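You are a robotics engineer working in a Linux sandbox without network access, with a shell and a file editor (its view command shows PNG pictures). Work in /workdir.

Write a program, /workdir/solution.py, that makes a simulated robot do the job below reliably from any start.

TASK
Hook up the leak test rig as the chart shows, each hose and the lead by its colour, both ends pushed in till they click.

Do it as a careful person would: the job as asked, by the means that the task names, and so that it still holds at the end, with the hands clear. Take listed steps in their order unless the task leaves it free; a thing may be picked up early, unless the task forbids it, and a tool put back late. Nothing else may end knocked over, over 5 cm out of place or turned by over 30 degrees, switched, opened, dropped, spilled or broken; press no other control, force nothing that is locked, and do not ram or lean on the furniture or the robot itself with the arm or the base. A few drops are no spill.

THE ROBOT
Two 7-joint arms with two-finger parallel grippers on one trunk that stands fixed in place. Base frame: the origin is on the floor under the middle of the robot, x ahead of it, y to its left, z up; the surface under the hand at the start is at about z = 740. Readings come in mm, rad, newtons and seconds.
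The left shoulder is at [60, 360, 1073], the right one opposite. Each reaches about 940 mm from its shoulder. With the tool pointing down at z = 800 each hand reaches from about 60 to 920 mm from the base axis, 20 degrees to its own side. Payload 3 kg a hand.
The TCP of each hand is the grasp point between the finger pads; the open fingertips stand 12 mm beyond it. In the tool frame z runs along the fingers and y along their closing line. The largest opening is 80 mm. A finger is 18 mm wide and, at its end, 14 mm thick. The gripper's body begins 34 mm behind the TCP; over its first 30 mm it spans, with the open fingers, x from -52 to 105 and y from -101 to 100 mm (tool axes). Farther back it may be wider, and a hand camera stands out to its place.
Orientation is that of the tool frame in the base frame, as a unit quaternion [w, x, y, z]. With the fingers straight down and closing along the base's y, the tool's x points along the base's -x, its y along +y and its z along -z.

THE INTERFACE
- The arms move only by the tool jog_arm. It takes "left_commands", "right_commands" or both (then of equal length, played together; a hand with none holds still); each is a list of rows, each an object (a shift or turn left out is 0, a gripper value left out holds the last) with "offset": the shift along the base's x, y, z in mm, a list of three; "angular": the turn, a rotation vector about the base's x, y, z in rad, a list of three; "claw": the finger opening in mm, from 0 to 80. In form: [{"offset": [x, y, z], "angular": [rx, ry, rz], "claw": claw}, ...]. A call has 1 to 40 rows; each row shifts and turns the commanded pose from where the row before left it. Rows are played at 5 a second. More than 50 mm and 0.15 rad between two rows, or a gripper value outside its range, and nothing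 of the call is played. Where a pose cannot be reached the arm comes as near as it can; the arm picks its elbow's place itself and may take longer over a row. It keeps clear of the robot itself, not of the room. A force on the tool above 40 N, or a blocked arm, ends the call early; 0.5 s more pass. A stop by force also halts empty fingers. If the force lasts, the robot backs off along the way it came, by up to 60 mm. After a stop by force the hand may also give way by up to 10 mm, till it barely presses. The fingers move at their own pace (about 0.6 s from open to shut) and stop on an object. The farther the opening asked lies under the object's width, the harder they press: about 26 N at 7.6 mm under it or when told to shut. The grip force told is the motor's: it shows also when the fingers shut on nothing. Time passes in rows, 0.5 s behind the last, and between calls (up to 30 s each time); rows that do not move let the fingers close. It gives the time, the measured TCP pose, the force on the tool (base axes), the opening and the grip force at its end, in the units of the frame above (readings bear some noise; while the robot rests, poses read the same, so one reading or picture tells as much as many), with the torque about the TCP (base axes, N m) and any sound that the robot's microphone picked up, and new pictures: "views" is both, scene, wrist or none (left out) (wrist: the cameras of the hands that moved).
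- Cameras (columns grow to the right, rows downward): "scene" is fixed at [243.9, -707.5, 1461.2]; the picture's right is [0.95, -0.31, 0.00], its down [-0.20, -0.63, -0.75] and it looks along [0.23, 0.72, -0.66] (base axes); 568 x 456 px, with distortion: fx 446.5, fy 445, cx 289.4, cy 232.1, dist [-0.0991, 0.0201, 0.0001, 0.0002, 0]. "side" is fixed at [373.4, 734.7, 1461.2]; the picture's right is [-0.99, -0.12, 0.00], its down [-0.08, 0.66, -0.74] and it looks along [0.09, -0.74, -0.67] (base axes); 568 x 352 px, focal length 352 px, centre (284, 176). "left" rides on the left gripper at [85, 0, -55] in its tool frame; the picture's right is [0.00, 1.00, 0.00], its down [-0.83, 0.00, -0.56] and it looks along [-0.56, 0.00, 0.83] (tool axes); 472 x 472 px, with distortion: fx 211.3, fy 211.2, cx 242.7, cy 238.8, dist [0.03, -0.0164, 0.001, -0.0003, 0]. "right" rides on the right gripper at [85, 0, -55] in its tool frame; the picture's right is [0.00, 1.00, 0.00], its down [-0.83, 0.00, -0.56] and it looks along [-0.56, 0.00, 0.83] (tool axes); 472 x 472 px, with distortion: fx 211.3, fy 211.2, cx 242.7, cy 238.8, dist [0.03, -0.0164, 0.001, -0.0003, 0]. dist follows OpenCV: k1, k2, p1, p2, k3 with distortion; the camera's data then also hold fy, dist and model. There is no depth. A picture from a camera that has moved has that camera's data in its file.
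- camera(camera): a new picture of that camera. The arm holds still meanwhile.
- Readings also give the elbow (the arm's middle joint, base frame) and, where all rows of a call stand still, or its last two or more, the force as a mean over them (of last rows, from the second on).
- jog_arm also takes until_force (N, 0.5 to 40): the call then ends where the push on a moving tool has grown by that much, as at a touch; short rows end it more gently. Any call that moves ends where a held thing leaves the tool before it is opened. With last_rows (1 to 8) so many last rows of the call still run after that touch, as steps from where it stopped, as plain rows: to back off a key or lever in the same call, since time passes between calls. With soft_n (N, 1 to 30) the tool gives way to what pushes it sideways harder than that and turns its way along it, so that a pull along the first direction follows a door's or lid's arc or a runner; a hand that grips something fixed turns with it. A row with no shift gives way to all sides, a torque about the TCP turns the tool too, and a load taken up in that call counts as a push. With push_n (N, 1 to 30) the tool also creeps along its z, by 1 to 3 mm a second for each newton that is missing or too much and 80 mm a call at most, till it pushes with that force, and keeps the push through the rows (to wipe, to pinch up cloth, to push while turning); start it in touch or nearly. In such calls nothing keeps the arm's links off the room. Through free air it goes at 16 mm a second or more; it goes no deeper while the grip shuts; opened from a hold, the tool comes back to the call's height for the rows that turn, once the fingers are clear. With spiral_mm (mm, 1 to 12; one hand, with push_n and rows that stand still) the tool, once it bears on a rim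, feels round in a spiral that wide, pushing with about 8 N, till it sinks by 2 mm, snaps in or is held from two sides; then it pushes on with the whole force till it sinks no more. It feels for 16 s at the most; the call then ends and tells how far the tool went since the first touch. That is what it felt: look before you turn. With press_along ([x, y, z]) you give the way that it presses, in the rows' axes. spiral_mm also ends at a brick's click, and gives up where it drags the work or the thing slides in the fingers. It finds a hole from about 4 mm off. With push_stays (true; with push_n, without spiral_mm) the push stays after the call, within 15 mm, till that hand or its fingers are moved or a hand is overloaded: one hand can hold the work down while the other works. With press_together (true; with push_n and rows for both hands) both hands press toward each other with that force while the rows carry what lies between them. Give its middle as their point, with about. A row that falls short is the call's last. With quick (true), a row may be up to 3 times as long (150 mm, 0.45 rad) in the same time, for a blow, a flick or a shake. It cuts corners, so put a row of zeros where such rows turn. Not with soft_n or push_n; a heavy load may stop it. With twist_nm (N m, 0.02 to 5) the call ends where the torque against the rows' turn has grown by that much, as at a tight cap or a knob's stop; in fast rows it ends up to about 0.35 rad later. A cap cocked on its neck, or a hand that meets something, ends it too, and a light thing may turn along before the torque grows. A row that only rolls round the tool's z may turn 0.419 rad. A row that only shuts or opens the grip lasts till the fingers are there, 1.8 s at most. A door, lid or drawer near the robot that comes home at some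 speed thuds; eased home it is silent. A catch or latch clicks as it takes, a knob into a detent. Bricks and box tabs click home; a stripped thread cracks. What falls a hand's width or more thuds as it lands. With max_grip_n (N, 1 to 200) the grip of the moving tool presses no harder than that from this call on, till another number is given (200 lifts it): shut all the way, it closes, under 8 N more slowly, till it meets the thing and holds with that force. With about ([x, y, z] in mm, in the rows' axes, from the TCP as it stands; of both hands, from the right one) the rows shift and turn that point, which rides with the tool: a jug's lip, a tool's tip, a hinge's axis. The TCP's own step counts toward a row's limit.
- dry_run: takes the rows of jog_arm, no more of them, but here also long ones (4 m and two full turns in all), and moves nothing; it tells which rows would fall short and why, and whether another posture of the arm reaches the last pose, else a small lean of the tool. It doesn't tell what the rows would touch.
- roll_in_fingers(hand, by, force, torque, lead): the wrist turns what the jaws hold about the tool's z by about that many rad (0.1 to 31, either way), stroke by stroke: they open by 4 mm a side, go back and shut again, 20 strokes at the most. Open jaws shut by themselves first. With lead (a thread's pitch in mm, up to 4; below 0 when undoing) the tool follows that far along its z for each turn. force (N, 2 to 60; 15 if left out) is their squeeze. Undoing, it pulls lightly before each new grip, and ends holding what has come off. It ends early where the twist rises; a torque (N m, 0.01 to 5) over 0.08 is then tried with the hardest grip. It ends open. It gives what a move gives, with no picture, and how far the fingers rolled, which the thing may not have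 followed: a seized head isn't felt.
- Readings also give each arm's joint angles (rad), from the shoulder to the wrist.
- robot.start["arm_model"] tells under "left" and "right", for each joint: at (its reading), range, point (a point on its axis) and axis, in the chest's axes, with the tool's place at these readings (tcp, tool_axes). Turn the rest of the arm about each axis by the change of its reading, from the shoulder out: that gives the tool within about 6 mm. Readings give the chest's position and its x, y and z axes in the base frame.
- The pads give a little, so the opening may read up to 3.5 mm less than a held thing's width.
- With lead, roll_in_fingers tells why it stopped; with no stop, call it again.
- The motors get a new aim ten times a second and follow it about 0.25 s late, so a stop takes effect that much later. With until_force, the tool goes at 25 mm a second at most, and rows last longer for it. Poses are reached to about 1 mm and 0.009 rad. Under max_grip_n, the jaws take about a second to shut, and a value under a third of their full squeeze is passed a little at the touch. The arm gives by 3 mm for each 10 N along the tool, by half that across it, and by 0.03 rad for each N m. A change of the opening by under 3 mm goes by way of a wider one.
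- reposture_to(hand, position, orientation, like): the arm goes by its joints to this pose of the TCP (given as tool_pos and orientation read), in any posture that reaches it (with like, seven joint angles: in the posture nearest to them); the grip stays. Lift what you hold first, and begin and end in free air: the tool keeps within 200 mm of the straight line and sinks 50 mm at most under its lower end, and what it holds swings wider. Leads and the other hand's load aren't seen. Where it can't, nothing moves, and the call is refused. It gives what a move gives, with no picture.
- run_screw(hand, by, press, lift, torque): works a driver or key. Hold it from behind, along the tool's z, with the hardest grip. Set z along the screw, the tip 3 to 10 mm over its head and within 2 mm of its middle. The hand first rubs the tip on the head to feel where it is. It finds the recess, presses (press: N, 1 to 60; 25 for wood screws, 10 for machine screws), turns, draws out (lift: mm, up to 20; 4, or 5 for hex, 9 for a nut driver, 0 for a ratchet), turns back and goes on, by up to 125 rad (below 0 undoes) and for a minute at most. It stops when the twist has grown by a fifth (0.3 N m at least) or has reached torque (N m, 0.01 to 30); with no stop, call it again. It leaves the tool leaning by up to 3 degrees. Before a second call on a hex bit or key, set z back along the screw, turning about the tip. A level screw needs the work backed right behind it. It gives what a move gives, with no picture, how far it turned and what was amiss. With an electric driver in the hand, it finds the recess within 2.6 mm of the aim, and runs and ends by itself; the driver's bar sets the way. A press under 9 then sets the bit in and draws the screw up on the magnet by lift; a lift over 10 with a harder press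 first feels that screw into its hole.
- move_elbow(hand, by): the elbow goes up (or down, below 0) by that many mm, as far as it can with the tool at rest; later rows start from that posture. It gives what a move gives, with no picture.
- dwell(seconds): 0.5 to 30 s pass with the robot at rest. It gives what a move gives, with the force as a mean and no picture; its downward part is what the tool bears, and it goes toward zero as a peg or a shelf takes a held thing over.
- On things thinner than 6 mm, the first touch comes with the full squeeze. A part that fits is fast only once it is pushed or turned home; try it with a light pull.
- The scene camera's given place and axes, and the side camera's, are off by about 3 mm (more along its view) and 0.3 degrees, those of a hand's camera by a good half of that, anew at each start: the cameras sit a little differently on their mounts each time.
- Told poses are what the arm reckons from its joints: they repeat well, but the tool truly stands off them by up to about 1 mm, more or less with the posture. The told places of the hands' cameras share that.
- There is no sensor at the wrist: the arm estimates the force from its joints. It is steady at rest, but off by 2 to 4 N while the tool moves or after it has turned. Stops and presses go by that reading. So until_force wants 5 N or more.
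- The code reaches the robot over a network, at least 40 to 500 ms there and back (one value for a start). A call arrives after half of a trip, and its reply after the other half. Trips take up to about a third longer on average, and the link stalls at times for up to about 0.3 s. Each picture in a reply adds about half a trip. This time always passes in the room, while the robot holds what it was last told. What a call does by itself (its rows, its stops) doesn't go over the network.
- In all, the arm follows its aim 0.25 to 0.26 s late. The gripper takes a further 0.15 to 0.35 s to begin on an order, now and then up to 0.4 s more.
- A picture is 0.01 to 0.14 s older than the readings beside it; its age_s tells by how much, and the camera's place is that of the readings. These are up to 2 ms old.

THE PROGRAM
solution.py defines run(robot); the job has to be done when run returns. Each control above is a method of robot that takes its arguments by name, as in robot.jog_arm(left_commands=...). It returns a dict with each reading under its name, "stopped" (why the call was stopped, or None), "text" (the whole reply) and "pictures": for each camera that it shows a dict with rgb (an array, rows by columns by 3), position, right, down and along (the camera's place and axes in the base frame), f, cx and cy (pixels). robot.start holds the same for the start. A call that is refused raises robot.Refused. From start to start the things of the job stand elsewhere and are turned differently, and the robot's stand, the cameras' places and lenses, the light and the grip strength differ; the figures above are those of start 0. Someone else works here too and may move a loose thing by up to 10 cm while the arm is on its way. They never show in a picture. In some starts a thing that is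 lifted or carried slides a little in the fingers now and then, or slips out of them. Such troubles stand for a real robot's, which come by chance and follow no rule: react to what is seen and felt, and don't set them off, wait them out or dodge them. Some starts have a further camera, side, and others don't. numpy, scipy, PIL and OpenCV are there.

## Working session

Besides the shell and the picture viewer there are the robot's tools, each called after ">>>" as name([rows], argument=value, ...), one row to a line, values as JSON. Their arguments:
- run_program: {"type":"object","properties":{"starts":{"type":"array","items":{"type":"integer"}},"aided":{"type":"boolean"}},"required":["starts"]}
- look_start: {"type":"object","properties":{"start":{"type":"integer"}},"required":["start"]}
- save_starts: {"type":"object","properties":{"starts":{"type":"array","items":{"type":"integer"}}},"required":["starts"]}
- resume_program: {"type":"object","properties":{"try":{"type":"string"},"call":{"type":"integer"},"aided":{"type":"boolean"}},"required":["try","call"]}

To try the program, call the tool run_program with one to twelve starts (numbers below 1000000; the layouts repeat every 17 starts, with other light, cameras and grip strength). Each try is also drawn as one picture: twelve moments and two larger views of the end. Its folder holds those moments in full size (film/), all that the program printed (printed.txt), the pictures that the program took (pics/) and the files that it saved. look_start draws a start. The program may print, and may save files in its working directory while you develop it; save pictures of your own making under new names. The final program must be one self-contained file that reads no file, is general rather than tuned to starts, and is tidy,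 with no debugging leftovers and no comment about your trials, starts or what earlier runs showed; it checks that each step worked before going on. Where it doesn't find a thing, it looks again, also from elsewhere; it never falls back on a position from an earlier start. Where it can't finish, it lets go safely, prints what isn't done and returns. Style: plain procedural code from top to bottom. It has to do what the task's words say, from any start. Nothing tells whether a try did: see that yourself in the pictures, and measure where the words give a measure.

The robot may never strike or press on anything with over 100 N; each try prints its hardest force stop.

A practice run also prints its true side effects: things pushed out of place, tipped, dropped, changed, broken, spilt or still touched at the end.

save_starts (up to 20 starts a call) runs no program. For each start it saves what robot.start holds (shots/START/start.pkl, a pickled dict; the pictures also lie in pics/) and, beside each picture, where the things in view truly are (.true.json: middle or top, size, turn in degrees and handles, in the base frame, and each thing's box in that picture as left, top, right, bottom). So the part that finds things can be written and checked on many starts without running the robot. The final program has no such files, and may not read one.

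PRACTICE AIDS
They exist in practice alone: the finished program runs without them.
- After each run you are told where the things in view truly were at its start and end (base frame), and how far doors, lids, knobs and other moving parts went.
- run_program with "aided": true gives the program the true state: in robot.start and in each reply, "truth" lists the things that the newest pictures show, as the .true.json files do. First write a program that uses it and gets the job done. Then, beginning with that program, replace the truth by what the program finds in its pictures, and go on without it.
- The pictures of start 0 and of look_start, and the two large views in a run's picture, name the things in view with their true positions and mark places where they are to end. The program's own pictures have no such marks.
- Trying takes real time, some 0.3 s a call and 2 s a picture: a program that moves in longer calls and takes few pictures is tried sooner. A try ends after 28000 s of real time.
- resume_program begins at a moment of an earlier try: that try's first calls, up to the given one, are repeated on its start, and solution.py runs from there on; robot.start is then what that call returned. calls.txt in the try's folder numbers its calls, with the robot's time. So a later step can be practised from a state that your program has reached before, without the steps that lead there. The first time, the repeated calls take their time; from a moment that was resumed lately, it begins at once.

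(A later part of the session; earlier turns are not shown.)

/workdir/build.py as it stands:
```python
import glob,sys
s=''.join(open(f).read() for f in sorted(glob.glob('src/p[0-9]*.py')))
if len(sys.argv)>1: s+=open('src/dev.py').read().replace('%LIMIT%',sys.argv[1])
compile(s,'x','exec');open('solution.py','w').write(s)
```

```bash
cd /workdir && cat src/p3_rig.py && cat lib.py show.py tr.py t11.py && ls runs | tail -5 && python build.py 40
```

```text
# ---------------------------------------------------------------- the rig and its chart

def port_score(picture, centres):
    """How much the picture looks like a port (hole, brass disc, dark rim, panel) at each centre."""
    rings = np.array([(0.0, 1, 0.0, 0.0), (2.0, 4, 0.1, 0.1), (6.3, 12, 0.75, 1.0),
                      (10.3, 12, 0.3, 0.2), (14.5, 12, 1.0, 0.0)])
    counts = rings[:, 1].astype(int)
    radius, _, light, brass = np.repeat(rings, counts, 0).T
    angles = np.concatenate([2 * np.pi * (np.arange(count) + 0.5) / count for count in counts])
    offsets = np.stack([0 * radius, radius * np.cos(angles), radius * np.sin(angles)], -1)
    log = np.log(picture.rgb + 12)
    features = np.dstack([log.mean(2), log[..., :2].mean(2) - log[..., 2], open_view(picture)])
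    values = sample(features, project(picture, centres[..., None, :] + offsets))
    score = 0
    for channel, pattern in enumerate((light, brass)):
        seen = values[..., channel] - values[..., channel].mean(-1, keepdims=True)
        pattern = (pattern - pattern.mean()) / np.linalg.norm(pattern - pattern.mean())
        score = score + seen @ pattern / np.sqrt((seen * seen).sum(-1) + 0.04 ** 2 * len(pattern)) / 2
    return score * (values[..., 2].min(-1) > 0.5)


def best_port(picture, near, along, reach):
    """The best place for a port in a plane through a point, within reach of it, and its score."""
    for steps in (np.arange(-reach, reach + 0.1, 1.0), np.arange(-1, 1.1, 0.2)):
        centres = near + grid(steps, steps).reshape(-1, 2) @ along
        score = port_score(picture, centres)
        near = centres[score.argmax()]
    return near, score.max()


def row_of_ports(pictures):
    """The ports that show in one straight row, from left to right."""
    centres = grid(np.arange(400, 900, 2.5), np.arange(-650, 650, 2.5), [PORT_HEIGHT])[:, :, 0]
    score = np.max([[port_score(picture, part) for part in np.split(centres, 8)] for picture in pictures], 0)
    score = np.concatenate(score)
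    found = tuple(peaks(score, 15, 0.35)[:40].T)
    places, weights = centres[found], score[found]
    best = np.zeros(len(places), bool)
    for first in places:
        for second in places:
            if second[1] - first[1] > 200:
                inside = np.abs((places - first)[:, :2] @ unit(heading_of(second - first) + 90)) < 9
                if weights[inside].sum() > weights[best].sum():
                    best = inside
    places = places[best][:PORTS]
    return places[np.argsort(-places[:, 1])]


def measure_ports(pictures, ports):
    """The ports' places from all pictures that show them well, and the slope of their row."""
    sums, weights, rise, run = np.zeros_like(ports), np.zeros(len(ports)), 0.0, 0.0
    for picture in pictures:
        places, scores = map(np.array, zip(*[best_port(picture, port, np.eye(3)[:2], 7) for port in ports]))
        weight = np.maximum(scores, 0) ** 6 / np.linalg.norm(places - picture.place, axis=1) ** 4 + 1e-20
        sums, weights = sums + weight[:, None] * places, weights + weight
        if (scores > 0.6).any():
            spread = places[scores > 0.6] - places[scores > 0.6].mean(0)
            rise, run = rise + spread[:, 0] @ spread[:, 1], run + spread[:, 1] @ spread[:, 1]
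    return sums / weights[:, None], rise / max(run, 1.0)


def set_frame(job, ports, slope):
    """Put the rig's frame on the row of ports, and note the room that the rig takes up."""
    turn = Rotation.from_euler("z", -np.arctan(slope)).as_matrix()
    along = (ports - ports.mean(0)) @ turn[:, 1]
    origin = ports.mean(0) + turn[:, 1] * (along[0] + along[-1]) / 2 - (0, 0, PORT_HEIGHT)
    job.ports = (ports - origin) @ turn * (0, 1, 0) + (0, 0, PORT_HEIGHT)
    job.origin, job.axes = job.origin + job.axes @ origin, job.axes @ turn
    job.aim = {hand: ((tcp - origin) @ turn, turn.T @ axes) for hand, (tcp, axes) in job.aim.items()}
    y = job.ports[:, 1]
    job.boxes = [((0, y[0] - 39, 0), (80, y[0] + 39, 82)),              # tank: block
                 ((9, y[0] - 30, 0), (70, y[0] + 30, 143)),             # tank: dome
                 ((20, y[0] - 22, 0), (60, y[0] + 22, 157)),            # tank: top
                 ((0, y[1] - 39, 0), (80, y[1] + 39, 140)),             # regulator
                 ((0, y[6] - 30, 0), (140, y[2] + 30, 137)),            # meter
                 ((-2, y[9] - 36, 0), (120, y[7] + 36, 100)),           # chamber
                 ((80, y[9] - 40, 0), (450, y[0] + 40, 200)),           # chart: foot
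                 ((160, y[9] - 40, 0), (450, y[0] + 40, 370)),          # chart: top
                 ((260, -1500, 250), (450, 1500, 1000))]                # bins and wall


def find_rig(job):
    """Find the row of ports, looking again from elsewhere till all of them show."""
    pictures, ports = [], []
    for x, y, z in ((400, 200, 260), (380, 130, 220), (430, 280, 240)):
        for hand in HANDS:
            travel(job, hand, (x, SIDE[hand] * y, z, 180, -15), claw=80)
            pictures.append(take_picture(job, hand))
        ports = row_of_ports(pictures)
        if len(ports) == PORTS:
            break
    else:
        raise Trouble("the ports were not found")
    set_frame(job, *measure_ports(pictures, ports))


def wiring_in(picture):
    """The colours of the chart's ten lines from left to right, as most scans across them give them."""
    votes = Counter()
    across = np.arange(480, -480, -1.5)
    for slope in np.arange(-0.3, 0.31, 0.03):
        points = grid([250.0], across, np.arange(60, 360, 2.0))[0].transpose(1, 0, 2)
        points[..., 2] += slope * across
        tints = tints_at(picture, points, slice(len(COLOURS)))
        for scan in np.where(tints.max(-1) > 0.4, tints.argmax(-1), -1):
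            runs = [(colour, len(list(run))) for colour, run in groupby(scan)]
            lines = [COLOURS[colour] if length < 12 else None for colour, length in runs if colour >= 0 and length > 1]
            for first in range(len(lines) - PORTS + 1):
                if all(lines[first:first + PORTS].count(colour) == 2 for colour in COLOURS):
                    votes[tuple(lines[first:first + PORTS])] += 1
    (best, most), (_, next_most) = (votes.most_common(2) + [(None, 0)] * 2)[:2]
    return best if most >= 5 and most > 2 * next_most else None


def read_chart(job):
    """Note each colour's inner and outer port, and the side to which its hose belongs."""
    for x, y, z in ((-20, 0, 340), (20, 90, 330), (20, -90, 330), (-70, 0, 330)):
        travel(job, "left", (x, y, z, 180, -45))
        wiring = wiring_in(find_tints(take_picture(job, "left"), 41))
        if wiring:
            break
    else:
        raise Trouble("the chart could not be read")
    for colour in COLOURS:
        inner, outer = sorted((port for port in range(PORTS) if wiring[port] == colour),
                              key=lambda port: abs(job.ports[port, 1]))
        job.hoses[colour] = SimpleNamespace(colour=colour, ports=(inner, outer), side=np.sign(inner - outer),
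                                            ends=[], line=None, pulls=[0, 0], misses=[])


# dev: load the program parts into one namespace
import glob,pickle,sys
src=''.join(open(f).read() for f in sorted(glob.glob('/workdir/src/p[0-9]*.py')))
exec(compile(src,'prog','exec'),globals())
from show import sheet
from tr import truth
from PIL import Image
import pickle,sys,numpy as np,cv2
from PIL import Image
def flip(p,cam):
    return np.ascontiguousarray(p['rgb'][::-1,::-1] if cam in('left','right') else p['rgb'])
def sheet(ims,out,cols=3,scale=1):
    ims=[cv2.resize(i,None,fx=scale,fy=scale,interpolation=cv2.INTER_CUBIC) if scale!=1 else i for i in ims]
    H=max(i.shape[0] for i in ims);W=max(i.shape[1] for i in ims)
    ims=[np.pad(i,((0,H-i.shape[0]),(0,W-i.shape[1]),(0,0))) for i in ims]
    while len(ims)%cols: ims.append(np.zeros_like(ims[0]))
    Image.fromarray(np.vstack([np.hstack(ims[i:i+cols]) for i in range(0,len(ims),cols)])).save(out)
import json,glob
def truth(s):
    T={}
    for f in glob.glob(f'shots/{s}/pics/*.true.json'):
        for t in json.load(open(f))['things']:
            T[(t['name'],tuple(t['centre']))]=t
    return list(T.values())
if __name__=='__main__':
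  for s in range(17):
    T=truth(s)
    o=f'{s}: '
    for c in ['yellow','red','blue','green','black']:
        o+=c[:3]+' '+' '.join('(%d,%d,%d|%d)'%(*t['centre'],t['tilt']) for t in sorted(T,key=lambda t:-t['centre'][1]) if t['name'] in(c+' coupling',c+' plug'))+' '
    o+=str([(t['name'],t['centre'],t['yaw']) for t in T if 'chart' in t['name']])
    o+=str({t['name'] for t in T if t['name'].split()[0] not in['yellow','red','blue','green','black','hook-up']} or '')
    print(o)
# offline rollout of the planner with its own hose model
from t8 import *
import lib
def describe(p):
    return f'{p.hose.colour[:3]}{p.end}:{p.kind[:4]}{p.index}{p.hand[0].upper()}'
def drawl(job,plan=None):
    im=np.full((180,660,3),255,np.uint8);px=lambda p:(int(330-p[1]/2),int(25-p[0]/2))
    for lo,hi in job.boxes[:6]: cv2.rectangle(im,px(lo),px(hi),(170,170,170),-1)
    cv2.line(im,px((-283,640)),px((-283,-650)),(120,120,120))
    for h in job.hoses.values():
        if h.line is None: continue
        cv2.polylines(im,[np.array([px(p) for p in h.line])],False,RGB[h.colour],2)
        for e in h.ends:
            if e is not None: cv2.line(im,px(e[:2]-10*unit(e[3])),px(e[:2]+12*unit(e[3])),RGB[h.colour],6)
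    if plan: cv2.polylines(im,[np.array([px(p) for p in plan.carry])],False,(255,0,255),1);cv2.circle(im,px(plan.pose),5,(255,0,255))
    return im
if __name__=='__main__':
  ims=[]
  for s,d in D.items():
    job=full(d);P=[find_tints(p,51) for p in d['survey']]
    find_bench(job,P);cells,tints=bench_map(job,P)
    [find_hose(job,h,P,cells,tints[...,k]) for k,h in enumerate(job.hoses.values())]
    o=f'{s}:';t=time.time();ims.append(drawl(job))
    for n in range(25):
        p=next_plan(job)
        if p is None: o+=' NONE';break
        o+=' '+describe(p)
        if p.kind=='plug': break
        h=p.hose;h.pulls[p.end]+=1
        mv=(p.carry[-1]-p.carry[0])[[0,1,3]]
        l=dragged(line_from(h,p.end),p.index,mv[None])[0];h.line=l[::-1] if p.end else l
        h.ends=[first_ends(h.line[None])[0],first_ends(h.line[None,::-1])[0]]
    print(o,round((time.time()-t)/(n+1),1));ims.append(drawl(job))
  sheet(ims,'v/a.png',4,.75)
010_start35
010_start37
010_start38
010_start41
010_start42
```

>>> run_program(starts=[43,44,46])

```text
start 43: the program ran to its end; ended at 1155 s after 713 calls; force stops 6, the hardest at 40 N; side effects: none; picture: runs/011_start43/film.png
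truly, at the start (base frame, mm): yellow hose middle [383.0, -10.0, 744.0]; yellow coupling middle [407.0, 234.0, 747.0], turned -72.0 degrees; yellow coupling middle [359.0, -254.0, 747.0], turned -140.0 degrees; red hose middle [444.0, -221.0, 744.0]; red coupling middle [411.0, 22.0, 747.0], turned -70.0 degrees; red coupling middle [472.0, -464.0, 747.0], turned -164.0 degrees; blue hose middle [462.0, -36.0, 744.0]; blue coupling middle [477.0, 205.0, 747.0], turned -175.0 degrees; blue coupling middle [475.0, -279.0, 747.0], turned -75.0 degrees; green hose middle [441.0, -153.0, 746.0]; green coupling middle [517.0, 78.0, 747.0], turned -5.0 degrees; green coupling middle [408.0, -394.0, 747.0], turned -97.0 degrees; black lead middle [555.0, 90.0, 743.0]; black plug middle [552.0, 333.0, 747.0], turned -106.0 degrees; black plug middle [558.0, -152.0, 747.0], turned -84.0 degrees; hook-up chart middle [873.0, -150.0, 920.0], turned -77.0 degrees
truly, at the end (base frame, mm): yellow hose middle [487.0, 162.0, 768.0]; yellow coupling middle [599.0, 300.0, 790.0], turned 90.0 degrees; yellow coupling middle [598.0, 28.0, 790.0], turned 90.0 degrees; red hose middle [499.0, -172.0, 769.0]; red coupling middle [599.0, -20.0, 790.0], turned 120.0 degrees; red coupling middle [599.0, -327.0, 790.0], turned 101.0 degrees; blue hose middle [473.0, 129.0, 765.0]; blue coupling middle [599.0, 185.0, 790.0], turned -167.0 degrees; blue coupling middle [599.0, 76.0, 790.0], turned 22.0 degrees; green hose middle [479.0, -165.0, 764.0]; green coupling middle [599.0, -68.0, 790.0], turned 127.0 degrees; green coupling middle [599.0, -275.0, 790.0], turned -81.0 degrees; black lead middle [480.0, -177.0, 764.0]; black plug middle [596.0, -116.0, 790.0], turned -176.0 degrees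; black plug middle [596.0, -223.0, 790.0], turned 127.0 degrees
Looking again: the fingers do not get down to the bench
steps 36 origin [606.7, -12.0, 740.0] [301.4, 185.7, 77.1, 29.7, -18.5, -66.3, -114.7, -222.5, -274.0, -325.4]
All ten ends have clicked home as the chart shows.

start 44: the program ran to its end; ended at 567 s after 347 calls; force stops 3, the hardest at 40 N; side effects: none; picture: runs/011_start44/film.png
truly, at the start (base frame, mm): yellow hose middle [291.0, -96.0, 744.0]; yellow coupling middle [295.0, 149.0, 747.0], turned -80.0 degrees; yellow coupling middle [289.0, -341.0, 747.0], turned -114.0 degrees; red hose middle [327.0, -206.0, 744.0]; red coupling middle [314.0, 39.0, 747.0], turned -86.0 degrees; red coupling middle [348.0, -450.0, 747.0], turned -92.0 degrees; blue hose middle [356.0, -34.0, 744.0]; blue coupling middle [363.0, 211.0, 747.0], turned -137.0 degrees; blue coupling middle [349.0, -279.0, 747.0], turned -55.0 degrees; green hose middle [465.0, -184.0, 744.0]; green coupling middle [485.0, 60.0, 747.0], turned -107.0 degrees; green coupling middle [456.0, -428.0, 747.0], turned -82.0 degrees; black lead middle [440.0, -72.0, 743.0]; black plug middle [472.0, 168.0, 747.0], turned -94.0 degrees; black plug middle [375.0, -305.0, 747.0], turned -99.0 degrees; hook-up chart middle [722.0, -74.0, 920.0], turned -85.0 degrees
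truly, at the end (base frame, mm): yellow hose middle [290.0, -39.0, 744.0]; yellow coupling middle [307.0, 205.0, 747.0], turned -92.0 degrees; yellow coupling middle [289.0, -284.0, 747.0], turned -132.0 degrees; red hose middle [323.0, -355.0, 744.0]; red coupling middle [318.0, -110.0, 747.0], turned -85.0 degrees; red coupling middle [334.0, -600.0, 747.0], turned -96.0 degrees; blue hose middle [346.0, 193.0, 744.0]; blue coupling middle [349.0, 438.0, 747.0], turned -118.0 degrees; blue coupling middle [347.0, -52.0, 747.0], turned -72.0 degrees; green hose middle [299.0, -113.0, 747.0]; green coupling middle [411.0, 53.0, 748.0], turned 22.0 degrees; green coupling middle [358.0, -328.0, 748.0], turned 118.0 degrees; black lead middle [335.0, -435.0, 745.0]; black plug middle [373.0, -196.0, 747.0], turned -172.0 degrees; black plug middle [331.0, -676.0, 747.0], turned -10.0 degrees
.0 mm and 0.0 rad; another posture of the arm reaches the last pose)
Looking again: left hand would fall short: row 3, 4, 5, 6 (row 3: joint 4 at its end (1 is at the shoulder); short by 55.0 mm and 0.0 rad; another posture of the arm reaches the last pose)
Looking again: left hand would fall short: row 3, 4, 5, 6 (row 3: joint 4 at its end (1 is at the shoulder); short by 56.0 mm and 0.0 rad; another posture of the arm reaches the last pose)
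Looking again: the left hand did not get where it should (out of reach)
Looking again: it found no way there; nothing moved
Looking again: it found no way there; nothing moved
Looking again: it found no way there; nothing moved
Looking again: it found no way there; nothing moved
Looking again: it found no way there; nothing moved
Looking again: it found no way there; nothing moved
Looking again: it found no way there; nothing moved
Looking again: it found no way there; nothing moved
Looking again: it found no way there; nothing moved
Looking again: it found no way there; nothing moved
Looking again: it found no way there; nothing moved
Looking again: it found no way there; nothing moved
Looking again: it found no way there; nothing moved
Looking again: it found no way there; nothing moved
Looking again: it found no way there; nothing moved
Looking again: it found no way there; nothing moved
Looking again: it found no way there; nothing moved
Looking again: it found no way there; nothing moved
Looking again: it found no way there; nothing moved
Looking again: it found no way there; nothing moved
Looking again: it found no way there; nothing moved
Looking again: it found no way there; nothing moved
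Looking again: it found no way there; nothing moved
Looking again: it found no way there; nothing moved
Looking again: it found no way there; nothing moved
Looking again: it found no way there; nothing moved
Looking again: it found no way there; nothing moved
Looking again: it found no way there; nothing moved
Looking again: it found no way there; nothing moved
Looking again: it found no way there; nothing moved
steps 41 origin [509.3, -111.4, 740.0] [201.4, 86.2, -23.4, -70.9, -118.8, -167.7, -214.2, -321.4, -372.5, -424.2]
Stopped: limit
Not plugged in: the yellow hose's inner end, the yellow hose's outer end, the red hose's inner end, the red hose's outer end, the blue hose's inner end, the blue hose's outer end, the green hose's inner end, the green hose's outer end, the black hose's inner end, the black hose's outer end

start 46: the program ran to its end; ended at 1241 s after 649 calls; force stops 7, the hardest at 40 N; side effects: none; picture: runs/011_start46/film.png
truly, at the start (base frame, mm): yellow hose middle [302.0, 146.0, 744.0]; yellow coupling middle [325.0, 390.0, 747.0], turned -80.0 degrees; yellow coupling middle [281.0, -98.0, 747.0], turned -113.0 degrees; red hose middle [297.0, -82.0, 744.0]; red coupling middle [325.0, 162.0, 747.0], turned -91.0 degrees; red coupling middle [276.0, -326.0, 747.0], turned -107.0 degrees; blue hose middle [350.0, -9.0, 744.0]; blue coupling middle [338.0, 235.0, 747.0], turned -133.0 degrees; blue coupling middle [376.0, -253.0, 747.0], turned -49.0 degrees; green hose middle [457.0, -268.0, 744.0]; green coupling middle [471.0, -23.0, 747.0], turned -75.0 degrees; green coupling middle [437.0, -512.0, 747.0], turned -84.0 degrees; black lead middle [472.0, 58.0, 743.0]; black plug middle [454.0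, 300.0, 747.0], turned -101.0 degrees; black plug middle [490.0, -184.0, 747.0], turned -78.0 degrees; seals bin middle [863.0, 390.0, 1103.0], turned -90.0 degrees
truly, at the end (base frame, mm): yellow hose middle [389.0, 114.0, 764.0]; yellow coupling middle [499.0, 250.0, 790.0], turned 125.0 degrees; yellow coupling middle [499.0, -22.0, 790.0], turned -3.0 degrees; red hose middle [372.0, -214.0, 756.0]; red coupling middle [499.0, -70.0, 790.0], turned 117.0 degrees; red coupling middle [398.0, -439.0, 747.0], turned 17.0 degrees; blue hose middle [373.0, 81.0, 766.0]; blue coupling middle [499.0, 135.0, 790.0], turned 179.0 degrees; blue coupling middle [499.0, 26.0, 790.0], turned -44.0 degrees; green hose middle [379.0, -217.0, 764.0]; green coupling middle [499.0, -118.0, 790.0], turned 122.0 degrees; green coupling middle [499.0, -324.0, 790.0], turned -90.0 degrees; black lead middle [377.0, -391.0, 761.0]; black plug middle [342.0, -321.0, 747.0], turned -39.0 degrees; black plug middle [497.0, -273.0, 790.0], turned -91.0 degrees
Looking again: the left hand did not get where it should (out of reach)
Looking again: the right hand did not get where it should (out of reach)
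Looking again: the right hand did not get where it should (out of reach)
Looking again: right hand would fall short: row 3 (row 3: joint 4 at its end (1 is at the shoulder); short by 54.0 mm and 0.0 rad; another posture of the arm reaches the last pose)
Looking again: right hand would fall short: row 3 (row 3: joint 4 at its end (1 is at the shoulder); short by 54.0 mm and 0.0 rad; another posture of the arm reaches the last pose)
Looking again: right hand would fall short: row 3 (row 3: joint 4 at its end (1 is at the shoulder); short by 54.0 mm and 0.0 rad; another posture of the arm reaches the last pose)
Looking again: right hand would fall short: row 3 (row 3: joint 4 at its end (1 is at the shoulder); short by 54.0 mm and 0.0 rad; another posture of the arm reaches the last pose)
Looking again: right hand would fall short: row 3 (row 3: joint 4 at its end (1 is at the shoulder); short by 54.0 mm and 0.0 rad; another posture of the arm reaches the last pose)
Looking again: right hand would fall short: row 3 (row 3: joint 4 at its end (1 is at the shoulder); short by 54.0 mm and 0.0 rad; another posture of the arm reaches the last pose)
steps 38 origin [507.2, -63.3, 740.0] [250.6, 134.6, 24.7, -23.9, -71.6, -119.7, -167.3, -273.6, -325.4, -377.1]
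Not plugged in: the red hose's outer end, the black hose's inner end
```

```bash
cd /workdir && cut -c1-170 runs/011_start43/log.txt | head -300
```

```text
#0 t=15 yellow1 coupling0 left [-201.0, 244.0, 12.0, 84.0, 0.0] -> [-177.0, 519.0, 44.0, 84.0, 0.0]
  fit yellow 10 [0.7, -2.1, -0.0, 0.4] 1.21
  aim [0.7, -2.1, 0.0, 0.4, 0.0]
  touch 0.1 [-0.8, 0.3, 0.7]
  gap 14.3
#1 t=46 blue1 coupling0 left [-133.0, 216.0, 12.0, 75.0, 0.0] -> [-117.0, 541.0, 44.0, 75.0, 0.0]
  fit blue 10 [2.1, -2.5, -0.0, 0.4] 1.08
  aim [2.1, -2.5, 0.0, 0.4, 0.0]
  touch 0.0 [1.2, 0.3, -1.1]
  gap 14.3
#2 t=78 green1 coupling0 right [-201.0, -341.0, 12.0, -93.0, 0.0] -> [-177.0, -516.0, 44.0, -93.0, 0.0]
  fit green 10 [1.5, 2.0, 0.0, 0.1] 1.17
  aim [1.5, 2.0, 0.0, 0.1, 0.0]
  touch 0.6 [0.7, 0.0, 0.0]
  gap 14.3
#3 t=108 blue1 coupling0 left [-142.0, 382.0, 12.0, 84.0, 0.0] -> [-117.0, 557.0, 44.0, 84.0, 0.0]
  fit blue 10 [1.2, -2.7, 0.0, 0.3] 1.04
  aim [1.2, -2.7, 0.0, 0.3, 0.0]
  touch 0.4 [0.3, 0.2, 2.2]
  gap 14.3
#4 t=137 green1 coupling0 right [-185.0, -338.0, 12.0, -87.0, 0.0] -> [-177.0, -513.0, 44.0, -87.0, 0.0]
  fit green 10 [1.7, 2.1, 0.0, -0.1] 1.18
  aim [1.7, 2.1, 0.0, -0.1, 0.0]
  touch 0.3 [0.6, -2.2, 2.3]
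  gap 14.3
#5 t=167 blue1 coupling0 left [-139.0, 414.0, 12.0, 88.0, 0.0] -> [-117.0, 539.0, 44.0, 88.0, 0.0]
  fit blue 10 [1.6, -3.2, -0.0, 0.1] 1.05
  aim [1.6, -3.2, 0.0, 0.1, 0.0]
  touch 0.4 [0.2, -0.7, 0.8]
  gap 14.3
#6 t=196 green1 coupling0 right [-176.0, -397.0, 12.0, 88.0, 0.0] -> [-177.0, -522.0, 44.0, 88.0, 0.0]
  fit green 10 [0.5, -0.3, 0.0, 0.1] 1.23
  aim [0.5, -0.3, 0.0, 0.1, 0.0]
  touch 0.3 [-2.1, 1.5, -3.3]
  gap 14.3
#7 t=226 blue1 coupling0 left [-125.0, 419.0, 12.0, 87.0, 0.0] -> [-117.0, 544.0, 44.0, 87.0, 0.0]
  fit blue 10 [1.6, -3.3, 0.0, 0.2] 1.15
  aim [1.6, -3.3, 0.0, 0.2, 0.0]
  touch 0.3 [1.4, 1.0, -1.1]
  gap 14.3
#8 t=255 green1 coupling0 right [-174.0, -396.0, 15.0, 89.0, 35.0] -> [-177.0, -521.0, 47.0, 89.0, 35.0]
  fit green 10 [0.3, 0.9, 0.0, 0.1] 1.36
  aim [0.3, 0.9, 0.0, 0.1, 0.0]
  touch 0.4 [0.5, -1.3, 0.1]
  gap 14.3
#9 t=282 black1 rake5 right [-37.0, -92.0, 15.0, -180.0, -24.0] -> [-122.0, -92.0, 15.0, -180.0, -24.0]
  fithose black [0.6, 0.1, 0.0, 5.0] 0.92
  aim [0.6, 0.1, 0.0, 0.0, 0.0]
  touch 0.5 [0.7, -0.6, -0.9]
  gap 0.0
#10 t=310 black1 pinch13 right [-113.0, -12.0, 12.0, -109.0, 0.0] -> [-217.0, -512.0, 44.0, -109.0, 0.0]
  fithose black [2.3, -0.8, 0.0, -1.9] 0.77
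  aim [2.3, -0.8, 0.0, -1.9, 0.0]
  touch 0.5 [-0.1, 0.1, 0.4]
  gap 3.1
#11 t=350 green0 coupling0 left [-143.0, -80.0, 12.0, 92.0, 0.0] -> [-237.0, -55.0, 44.0, 92.0, 0.0]
  fit green 10 [0.9, -0.5, -0.0, 0.2] 1.19
  aim [0.9, -0.5, 0.0, 0.2, 0.0]
  touch 0.2 [-0.6, -0.5, 0.2]
  gap 14.3
#12 t=378 black1 pinch7 right [-211.0, -492.0, 12.0, 42.0, 0.0] -> [-77.0, -542.0, 44.0, -28.0, 0.0]
  fithose black [-0.4, 0.5, 0.0, 1.5] 0.8
  aim [-0.4, 0.5, 0.0, 1.5, 0.0]
  touch 0.5 [-1.1, -1.8, 1.7]
  gap 2.8
#13 t=412 black0 pinch29 right [-132.0, -433.0, 12.0, 115.0, 0.0] -> [-137.0, -283.0, 44.0, 115.0, 0.0]
  fithose black [0.6, 0.3, -0.0, 1.0] 0.86
  aim [0.6, 0.3, 0.0, 1.0, 0.0]
  touch 0.6 [-0.8, -1.1, -0.3]
  gap 3.1
#14 t=441 black1 coupling0 right [-68.0, -344.0, 15.0, 61.0, 35.0] -> [-118.0, -519.0, 47.0, 61.0, 35.0]
  fit black 10 [1.2, 0.6, -0.0, -1.9] 1.25
  aim [1.2, 0.6, 0.0, -1.9, 0.0]
  touch 0.0 [-0.1, -0.7, -0.2]
  gap 14.3
#15 t=471 blue0 pinch39 left [-155.0, 163.0, 12.0, -92.0, 0.0] -> [-157.0, 313.0, 44.0, -92.0, 0.0]
  fithose blue [-0.1, 0.0, 0.0, 3.7] 0.7
  aim [-0.1, 0.0, 0.0, 3.7, 0.0]
  touch 0.2 [-0.6, -0.5, 0.3]
  gap 3.8
#16 t=500 black0 pinch35 right [-207.0, -343.0, 12.0, 61.0, 0.0] -> [-77.0, -368.0, 44.0, 61.0, 0.0]
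  fithose black [-0.9, 0.5, -0.0, -1.6] 0.78
  aim [-0.9, 0.5, 0.0, -1.6, 0.0]
  touch 0.2 [-0.2, -0.3, -0.3]
  gap 2.8
#17 t=529 black0 pinch27 right [-91.0, -300.0, 12.0, 156.0, 0.0] -> [-177.0, -350.0, 44.0, 156.0, 0.0]
  fithose black [0.4, 0.2, -0.0, 5.7] 0.86
  aim [0.4, 0.2, 0.0, 5.7, 0.0]
  touch 0.3 [-0.6, 1.0, 1.1]
  gap 2.8
#18 t=557 black0 pinch17 right [-209.0, -271.0, 12.0, -97.0, 0.0] -> [-117.0, -196.0, 44.0, -97.0, 0.0]
  fithose black [1.5, -0.2, 0.0, 2.9] 0.81
  aim [1.5, -0.2, 0.0, 2.9, 0.0]
  touch 0.7 [-1.4, -1.7, 1.2]
  gap 3.1
#19 t=587 black0 coupling0 right [-123.0, -29.0, 12.0, -83.0, 0.0] -> [-237.0, -104.0, 44.0, -83.0, 0.0]
  fit black 10 [1.9, 0.9, -0.0, 0.2] 1.18
  aim [1.9, 0.9, 0.0, 0.2, 0.0]
  touch 0.7 [-1.4, 0.4, 3.9]
  gap 14.3
#20 t=618 black0 plug0 left [-252.0, -81.0, 15.0, 131.0, 35.0] -> [-66.0, -103.0, 58.0, 0.0, 35.0]
  fit black 10 [-0.6, 0.6, 0.0, 0.1] 1.38
  aim [-0.6, 0.6, 0.0, 0.1, 0.0]
  touch 0.1 [0.8, -1.8, 1.5]
  gap 14.3
  fit black 10 [-0.4, -1.1, 0.0, 0.1] 0.9
  port [0.0, -1.4, 6.8] 0.83
  home [-20.6, -102.9, 58.6, 0.0, 35.0] from [-66.0, -102.7, 58.6, 0.0, 35.0]
  jog {'until_force': 16} at [-18.4, -104.1, 58.4, 0.2, 34.4] F [-10.9, 4.3, 2.1] snap 
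  seated [2.2, -1.1, -0.2, 0.2, -0.6] [-10.9, 4.3, 2.1]
  fit black 14 [5.1, 0.4, -0.0, -0.1] 0.97
#21 t=659 blue0 plug0 right [-128.0, -102.0, 15.0, -67.0, 35.0] -> [-66.0, 89.0, 58.0, 0.0, 35.0]
  fit blue 10 [1.4, -0.4, -0.0, 0.1] 1.37
  aim [1.4, -0.4, 0.0, 0.1, 0.0]
  touch 0.3 [-0.3, 1.1, 0.6]
  gap 14.3
  fit blue 10 [-1.6, 0.5, -0.0, 0.2] 0.76
  port [0.0, 0.4, 9.0] 0.72
  home [-19.4, 89.0, 58.8, 0.0, 35.0] from [-66.0, 89.1, 58.8, 0.0, 35.0]
  jog {'until_force': 16} at [-16.6, 89.1, 58.4, 0.1, 34.8] F [-10.9, -1.0, 0.3] snap 
  seated [2.8, 0.1, -0.4, 0.1, -0.2] [-10.9, -1.0, 0.3]
  fit blue 14 [4.1, -0.3, -0.0, 0.6] 0.99
  fit black 14 [4.1, -0.0, -0.0, 1.3] 1.02
#22 t=695 yellow0 pinch5 right [-227.0, 92.0, 12.0, -82.0, 0.0] -> [-137.0, 17.0, 44.0, -82.0, 0.0]
  fithose yellow [1.5, 0.2, -0.0, 0.1] 0.9
  aim [1.5, 0.2, 0.0, 0.1, 0.0]
  touch 0.5 [0.6, -1.0, 0.5]
  gap 4.2
  fit blue 14 [4.2, -0.0, -0.0, 0.9] 1.01
  fit black 14 [4.4, 0.1, 0.0, 1.3] 0.99
#23 t=723 yellow0 plug0 right [-131.0, -25.0, 15.0, -82.0, 35.0] -> [-66.0, 42.0, 58.0, 0.0, 35.0]
  fit yellow 10 [0.9, 0.4, 0.0, 0.6] 1.42
  aim [0.9, 0.4, 0.0, 0.6, 0.0]
  touch 0.3 [0.0, -0.1, 0.8]
  gap 16.4
  fit yellow 10 [0.1, 3.1, 0.0, -1.3] 0.95
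  port [0.0, -0.2, 9.0] 0.69
  home [-21.1, 38.3, 58.8, 0.0, 35.0] from [-66.0, 41.7, 58.8, 0.0, 35.0]
  jog {'until_force': 16} at [-18.8, 40.4, 58.0, 0.3, 35.4] F [4.2, 3.6, -1.3] snap stopped in row 16 (right hand): the force on the tool changed by as much as was asked;
  seated [2.2, 2.0, -0.8, 0.3, 0.4] [4.2, 3.6, -1.3]
  fit yellow 14 [0.4, -1.4, -0.0, -0.8] 1.11
  fit blue 14 [4.3, -0.1, 0.0, 0.7] 1.0
  fit black 14 [4.9, 0.2, 0.0, 1.3] 1.01
#24 t=761 red0 plug0 left [-195.0, 22.0, 15.0, 99.0, 35.0] -> [-66.0, -7.0, 58.0, 0.0, 35.0]
  fit red 10 [0.5, 0.9, 0.0, -0.7] 1.32
  aim [0.5, 0.9, 0.0, -0.7, 0.0]
  touch 0.0 [0.5, -0.3, 0.1]
  gap 14.3
  fit red 10 [-1.9, -0.2, 0.0, 1.4] 0.79
  port [0.0, -1.4, 6.4] 0.86
  home [-19.1, -7.7, 58.5, 0.0, 35.0] from [-66.0, -6.5, 58.5, 0.0, 35.0]
  jog {'until_force': 16} at [-18.1, -8.5, 58.4, -0.0, 34.9] F [-11.8, 2.5, 2.1] snap 
  seated [1.1, -0.7, -0.1, -0.0, -0.1] [-11.8, 2.5, 2.1]
  fit yellow 14 [0.3, 0.2, -0.0, -0.1] 1.06
  fit red 14 [4.8, -0.1, 0.0, 1.2] 0.92
  fit blue 14 [5.2, 1.4, -0.0, 1.0] 0.95
  fit black 14 [5.3, 0.5, 0.0, -0.7] 1.0
#25 t=800 green0 plug0 left [-203.0, -35.0, 15.0, 106.0, 35.0] -> [-66.0, -54.0, 58.0, 0.0, 35.0]
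  fit green 10 [0.2, -0.9, -0.0, -0.2] 1.28
  aim [0.2, -0.9, 0.0, -0.2, 0.0]
  touch 0.0 [-1.5, -0.8, 0.3]
  gap 14.3
  fit green 10 [0.9, -0.1, -0.0, 0.7] 0.81
  port [0.0, -1.6, 7.2] 0.83
  home [-21.9, -55.9, 58.5, 0.0, 35.0] from [-66.0, -54.3, 58.5, 0.0, 35.0]
  jog {'until_force': 16} at [-18.6, -56.4, 58.3, 0.1, 34.6] F [-1.1, 0.3, -0.4] snap stopped in row 16 (left hand): the force on the tool changed by as much as was asked
  seated [3.3, -0.5, -0.2, 0.1, -0.4] [-1.1, 0.3, -0.4]
  fit yellow 14 [-0.1, -0.1, -0.0, -0.3] 1.08
  fit red 14 [4.7, -0.2, 0.0, 0.6] 0.97
  fit blue 14 [4.8, 1.0, -0.0, 0.5] 0.96
  fit green 14 [3.7, -0.7, 0.0, 0.6] 0.94
  fit black 14 [5.1, 0.9, -0.0, -0.4] 0.98
#26 t=841 yellow1 plug0 left [-204.0, 415.0, 15.0, 86.0, 43.0] -> [-66.0, 313.0, 58.0, 0.0, 43.0]
  fit yellow 10 [1.4, -0.7, -0.0, -0.2] 1.39
  aim [1.4, -0.7, 0.0, -0.2, 0.0]
  touch 0.2 [-0.1, -0.8, -0.1]
  gap 16.4
  fit yellow 10 [-1.5, -1.4, -0.0, 2.8] 0.9
  port [0.0, -1.6, 7.4] 0.9
  home [-19.5, 313.2, 58.6, 0.0, 43.0] from [-66.0, 313.4, 58.6, 0.0, 43.0]
  jog {'until_force': 16} at [-16.0, 311.8, 57.6, 0.2, 42.7] F [-10.7, -0.9, -0.4] snap 
  seated [3.5, -1.3, -1.0, 0.2, -0.3] [-10.7, -0.9, -0.4]
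  fit yellow 14 [2.7, -0.6, 0.0, -1.5] 1.03
  fit yellow 14 [-0.1, 0.4, 0.0, -0.0] 1.07
  fit red 14 [4.8, 0.4, 0.0, 1.3] 0.97
  fit blue 14 [4.6, 1.5, 0.0, 0.8] 0.95
  fit green 14 [3.2, -0.1, 0.0, 0.7] 0.98
  fit black 14 [4.9, 0.8, -0.0, -1.1] 0.98
#27 t=878 red1 pinch31 right [-133.0, -106.0, 12.0, -129.0, 0.0] -> [-157.0, -56.0, 44.0, -129.0, 0.0]
  fithose red [0.6, -0.2, 0.0, 7.4] 0.89
  aim [0.6, -0.2, 0.0, 7.4, 0.0]
  touch 5.9 [0.6, -0.6, -1.3]
!! Looking again: the fingers do not get down to the bench
  fit yellow 14 [2.7, -0.5, -0.0, -1.5] 1.03
  fit yellow 14 [-0.2, -1.4, -0.0, -0.4] 1.12
  fit red 14 [4.6, -1.5, 0.0, 0.7] 0.98
  fit blue 14 [4.2, -0.3, 0.0, 0.6] 1.03
  fit green 14 [3.8, -2.5, 0.0, -0.4] 1.01
  fit black 14 [5.3, 0.0, 0.0, -0.2] 1.0
#28 t=898 red1 pinch5 right [-110.0, -359.0, 12.0, -45.0, 0.0] -> [-197.0, -309.0, 44.0, -55.0, 0.0]
  fithose red [0.8, 0.4, -0.0, -3.7] 0.84
  aim [0.8, 0.4, 0.0, -3.7, 0.0]
  touch 0.6 [-1.3, -0.8, 1.2]
  gap 3.8
  fit yellow 14 [2.7, -0.3, 0.0, -1.2] 1.03
  fit yellow 14 [0.2, -1.3, 0.0, -0.4] 1.11
  fit red 14 [4.9, -1.7, 0.0, -0.1] 0.98
  fit blue 14 [4.5, -0.2, -0.0, 0.7] 1.03
  fit green 14 [3.9, -2.5, 0.0, -1.2] 0.98
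  fit black 14 [5.2, -0.3, -0.0, -1.2] 1.01
#29 t=928 red1 pinch27 right [-191.0, -103.0, 12.0, -120.0, 0.0] -> [-197.0, -53.0, 44.0, -120.0, 0.0]
  fithose red [0.2, -0.1, -0.0, -0.3] 0.83
  aim [0.2, -0.1, 0.0, -0.3, 0.0]
  touch 2.0 [-0.2, 2.7, 1.4]
  gap 4.2
  fit yellow 14 [3.6, -0.5, -0.0, -1.2] 1.03
  fit yellow 14 [0.2, -1.4, 0.0, -0.3] 1.12
  fit red 14 [4.6, -1.4, 0.0, -0.2] 1.0
  fit blue 14 [4.4, -0.2, -0.0, 0.9] 1.03
  fit green 14 [3.7, -2.4, 0.0, -1.1] 1.03
  fit black 14 [5.3, -0.2, 0.0, -0.9] 1.01
#30 t=954 red1 pinch21 right [-231.0, -105.0, 12.0, -93.0, 0.0] -> [-197.0, -80.0, 44.0, -93.0, 0.0]
  fithose red [0.3, -0.0, 0.0, 3.3] 0.78
  aim [0.3, -0.0, 0.0, 3.3, 0.0]
  touch 0.7 [-1.1, 0.1, 1.9]
  gap 3.8
  fit yellow 14 [3.6, -0.3, 0.0, -1.0] 1.04
  fit yellow 14 [-0.3, -1.5, -0.0, -0.3] 1.12
  fit red 14 [4.7, -1.2, -0.0, -0.0] 0.99
  fit blue 14 [4.1, -0.4, 0.0, 0.6] 1.04
  fit green 14 [3.1, -2.4, -0.0, -1.1] 1.02
  fit black 14 [4.9, -0.2, 0.0, -0.8] 1.01
#31 t=981 red1 pinch13 right [-247.0, -141.0, 12.0, 94.0, 0.0] -> [-117.0, -191.0, 44.0, 94.0, 0.0]
  fithose red [-0.7, -0.0, 0.0, -0.2] 0.79
  aim [-0.7, -0.0, 0.0, -0.2, 0.0]
  touch 0.6 [0.9, 1.8, -2.3]
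  gap 3.8
  fit yellow 14 [3.5, -0.4, -0.0, -1.1] 1.03
  fit yellow 14 [0.1, -1.4, -0.0, -0.4] 1.12
  fit red 14 [4.8, -1.2, -0.0, -0.4] 0.98
  fit blue 14 [4.3, -0.2, 0.0, 0.5] 1.02
  fit green 14 [3.4, -2.5, -0.0, -1.5] 0.99
  fit black 14 [4.9, -0.0, -0.0, -0.7] 1.02
#32 t=1011 red1 plug0 right [-246.0, -331.0, 15.0, -89.0, 35.0] -> [-66.0, -313.0, 58.0, 0.0, 35.0]
  fit red 10 [1.5, 0.5, -0.0, 0.1] 1.39
  aim [1.5, 0.5, 0.0, 0.1, 0.0]
  touch 0.4 [0.0, -1.2, 0.4]
  gap 14.3
  fit red 10 [0.8, 2.1, 0.0, -1.3] 0.94
  port [0.0, -0.2, 9.0] 0.72
  home [-21.8, -315.7, 58.9, 0.0, 35.0] from [-66.0, -313.4, 58.9, 0.0, 35.0]
  jog {'until_force': 16} at [-17.9, -314.5, 58.9, -0.0, 34.7] F [-1.9, -1.2, 3.8] snap stopped in row 16 (right hand): the force on the tool changed by as much as was as
  seated [3.9, 1.2, 0.0, -0.0, -0.3] [-1.9, -1.2, 3.8]
  fit yellow 14 [3.4, -0.4, 0.0, -1.1] 1.04
  fit yellow 14 [0.2, -1.4, 0.0, -0.3] 1.13
  fit red 14 [4.1, -1.1, -0.0, -0.2] 1.01
  fit red 14 [4.6, -1.2, 0.0, -0.1] 0.96
  fit blue 14 [4.3, -0.2, 0.0, 0.8] 1.01
  fit green 14 [3.1, -2.4, 0.0, -1.3] 1.03
  fit black 14 [4.3, 0.2, -0.0, -0.6] 1.01
#33 t=1048 green1 plug0 right [-225.0, -425.0, 15.0, -117.0, 35.0] -> [-66.0, -262.0, 58.0, 0.0, 35.0]
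  fit green 10 [0.8, 0.3, 0.0, -0.0] 1.26
  aim [0.8, 0.3, 0.0, -0.0, 0.0]
  touch 0.2 [-0.7, -0.1, 1.7]
  gap 14.3
  fit green 10 [1.6, 1.8, 0.0, -2.4] 0.85
  port [0.0, 0.0, 9.0] 0.77
  home [-22.6, -263.8, 58.7, 0.0, 35.0] from [-66.0, -262.0, 58.7, 0.0, 35.0]
  jog {'until_force': 16} at [-18.4, -262.1, 58.5, -0.1, 34.9] F [-1.2, 2.1, 0.1] snap stopped in row 16 (right hand): the force on the tool changed by as much as was ask
  seated [4.2, 1.7, -0.2, -0.1, -0.1] [-1.2, 2.1, 0.1]
  fit yellow 14 [3.5, -0.4, -0.0, -1.1] 1.04
  fit yellow 14 [0.0, -1.2, -0.0, -0.2] 1.12
  fit red 14 [4.0, -1.1, -0.0, 0.0] 1.02
  fit red 14 [4.6, -1.2, 0.0, 0.2] 0.98
  fit blue 14 [4.1, -0.2, 0.0, 0.7] 1.02
  fit green 14 [3.4, 0.1, 0.0, 1.4] 1.02
  fit green 14 [3.2, -2.2, 0.0, -1.6] 1.0
  fit black 14 [4.7, 0.2, 0.0, -1.0] 1.01
#34 t=1084 black1 plug0 right [-96.0, -328.0, 15.0, 15.0, 35.0] -> [-66.0, -210.0, 58.0, 0.0, 35.0]
  fit black 10 [2.7, 1.8, -0.0, -0.3] 1.2
  aim [2.7, 1.8, 0.0, -0.3, 0.0]
  touch 0.5 [-1.8, 2.4, 3.7]
  gap 14.3
  fit black 10 [-0.4, 1.3, -0.0, 1.4] 0.85
  port [0.0, 0.6, 9.0] 0.66
  home [-20.6, -211.2, 59.0, 0.0, 35.0] from [-66.0, -210.5, 59.0, 0.0, 35.0]
  jog {'until_force': 16} at [-16.8, -211.0, 58.9, 0.2, 34.7] F [-8.5, -3.4, 0.3] snap 
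  seated [3.8, 0.3, -0.1, 0.2, -0.3] [-8.5, -3.4, 0.3]
  fit yellow 14 [3.5, -0.3, 0.0, -1.0] 1.03
  fit yellow 14 [0.4, -1.5, 0.0, -0.1] 1.12
  fit red 14 [3.9, -1.2, -0.0, 0.5] 1.02
  fit red 14 [5.0, -1.4, -0.0, 0.0] 0.97
  fit blue 14 [4.3, -0.4, 0.0, 0.9] 1.01
  fit green 14 [3.1, 0.1, 0.0, 1.8] 1.09
  fit green 14 [3.9, -2.3, -0.0, -1.9] 1.02
  fit black 14 [4.7, 0.0, 0.0, -0.8] 1.03
  fit black 14 [2.9, -2.1, 0.0, 0.3] 1.01
#35 t=1120 blue1 plug0 left [-146.0, 393.0, 15.0, 58.0, 35.0] -> [-66.0, 198.0, 58.0, 0.0, 35.0]
  fit blue 10 [1.0, -1.2, 0.0, 0.0] 1.24
  aim [1.0, -1.2, 0.0, 0.0, 0.0]
```

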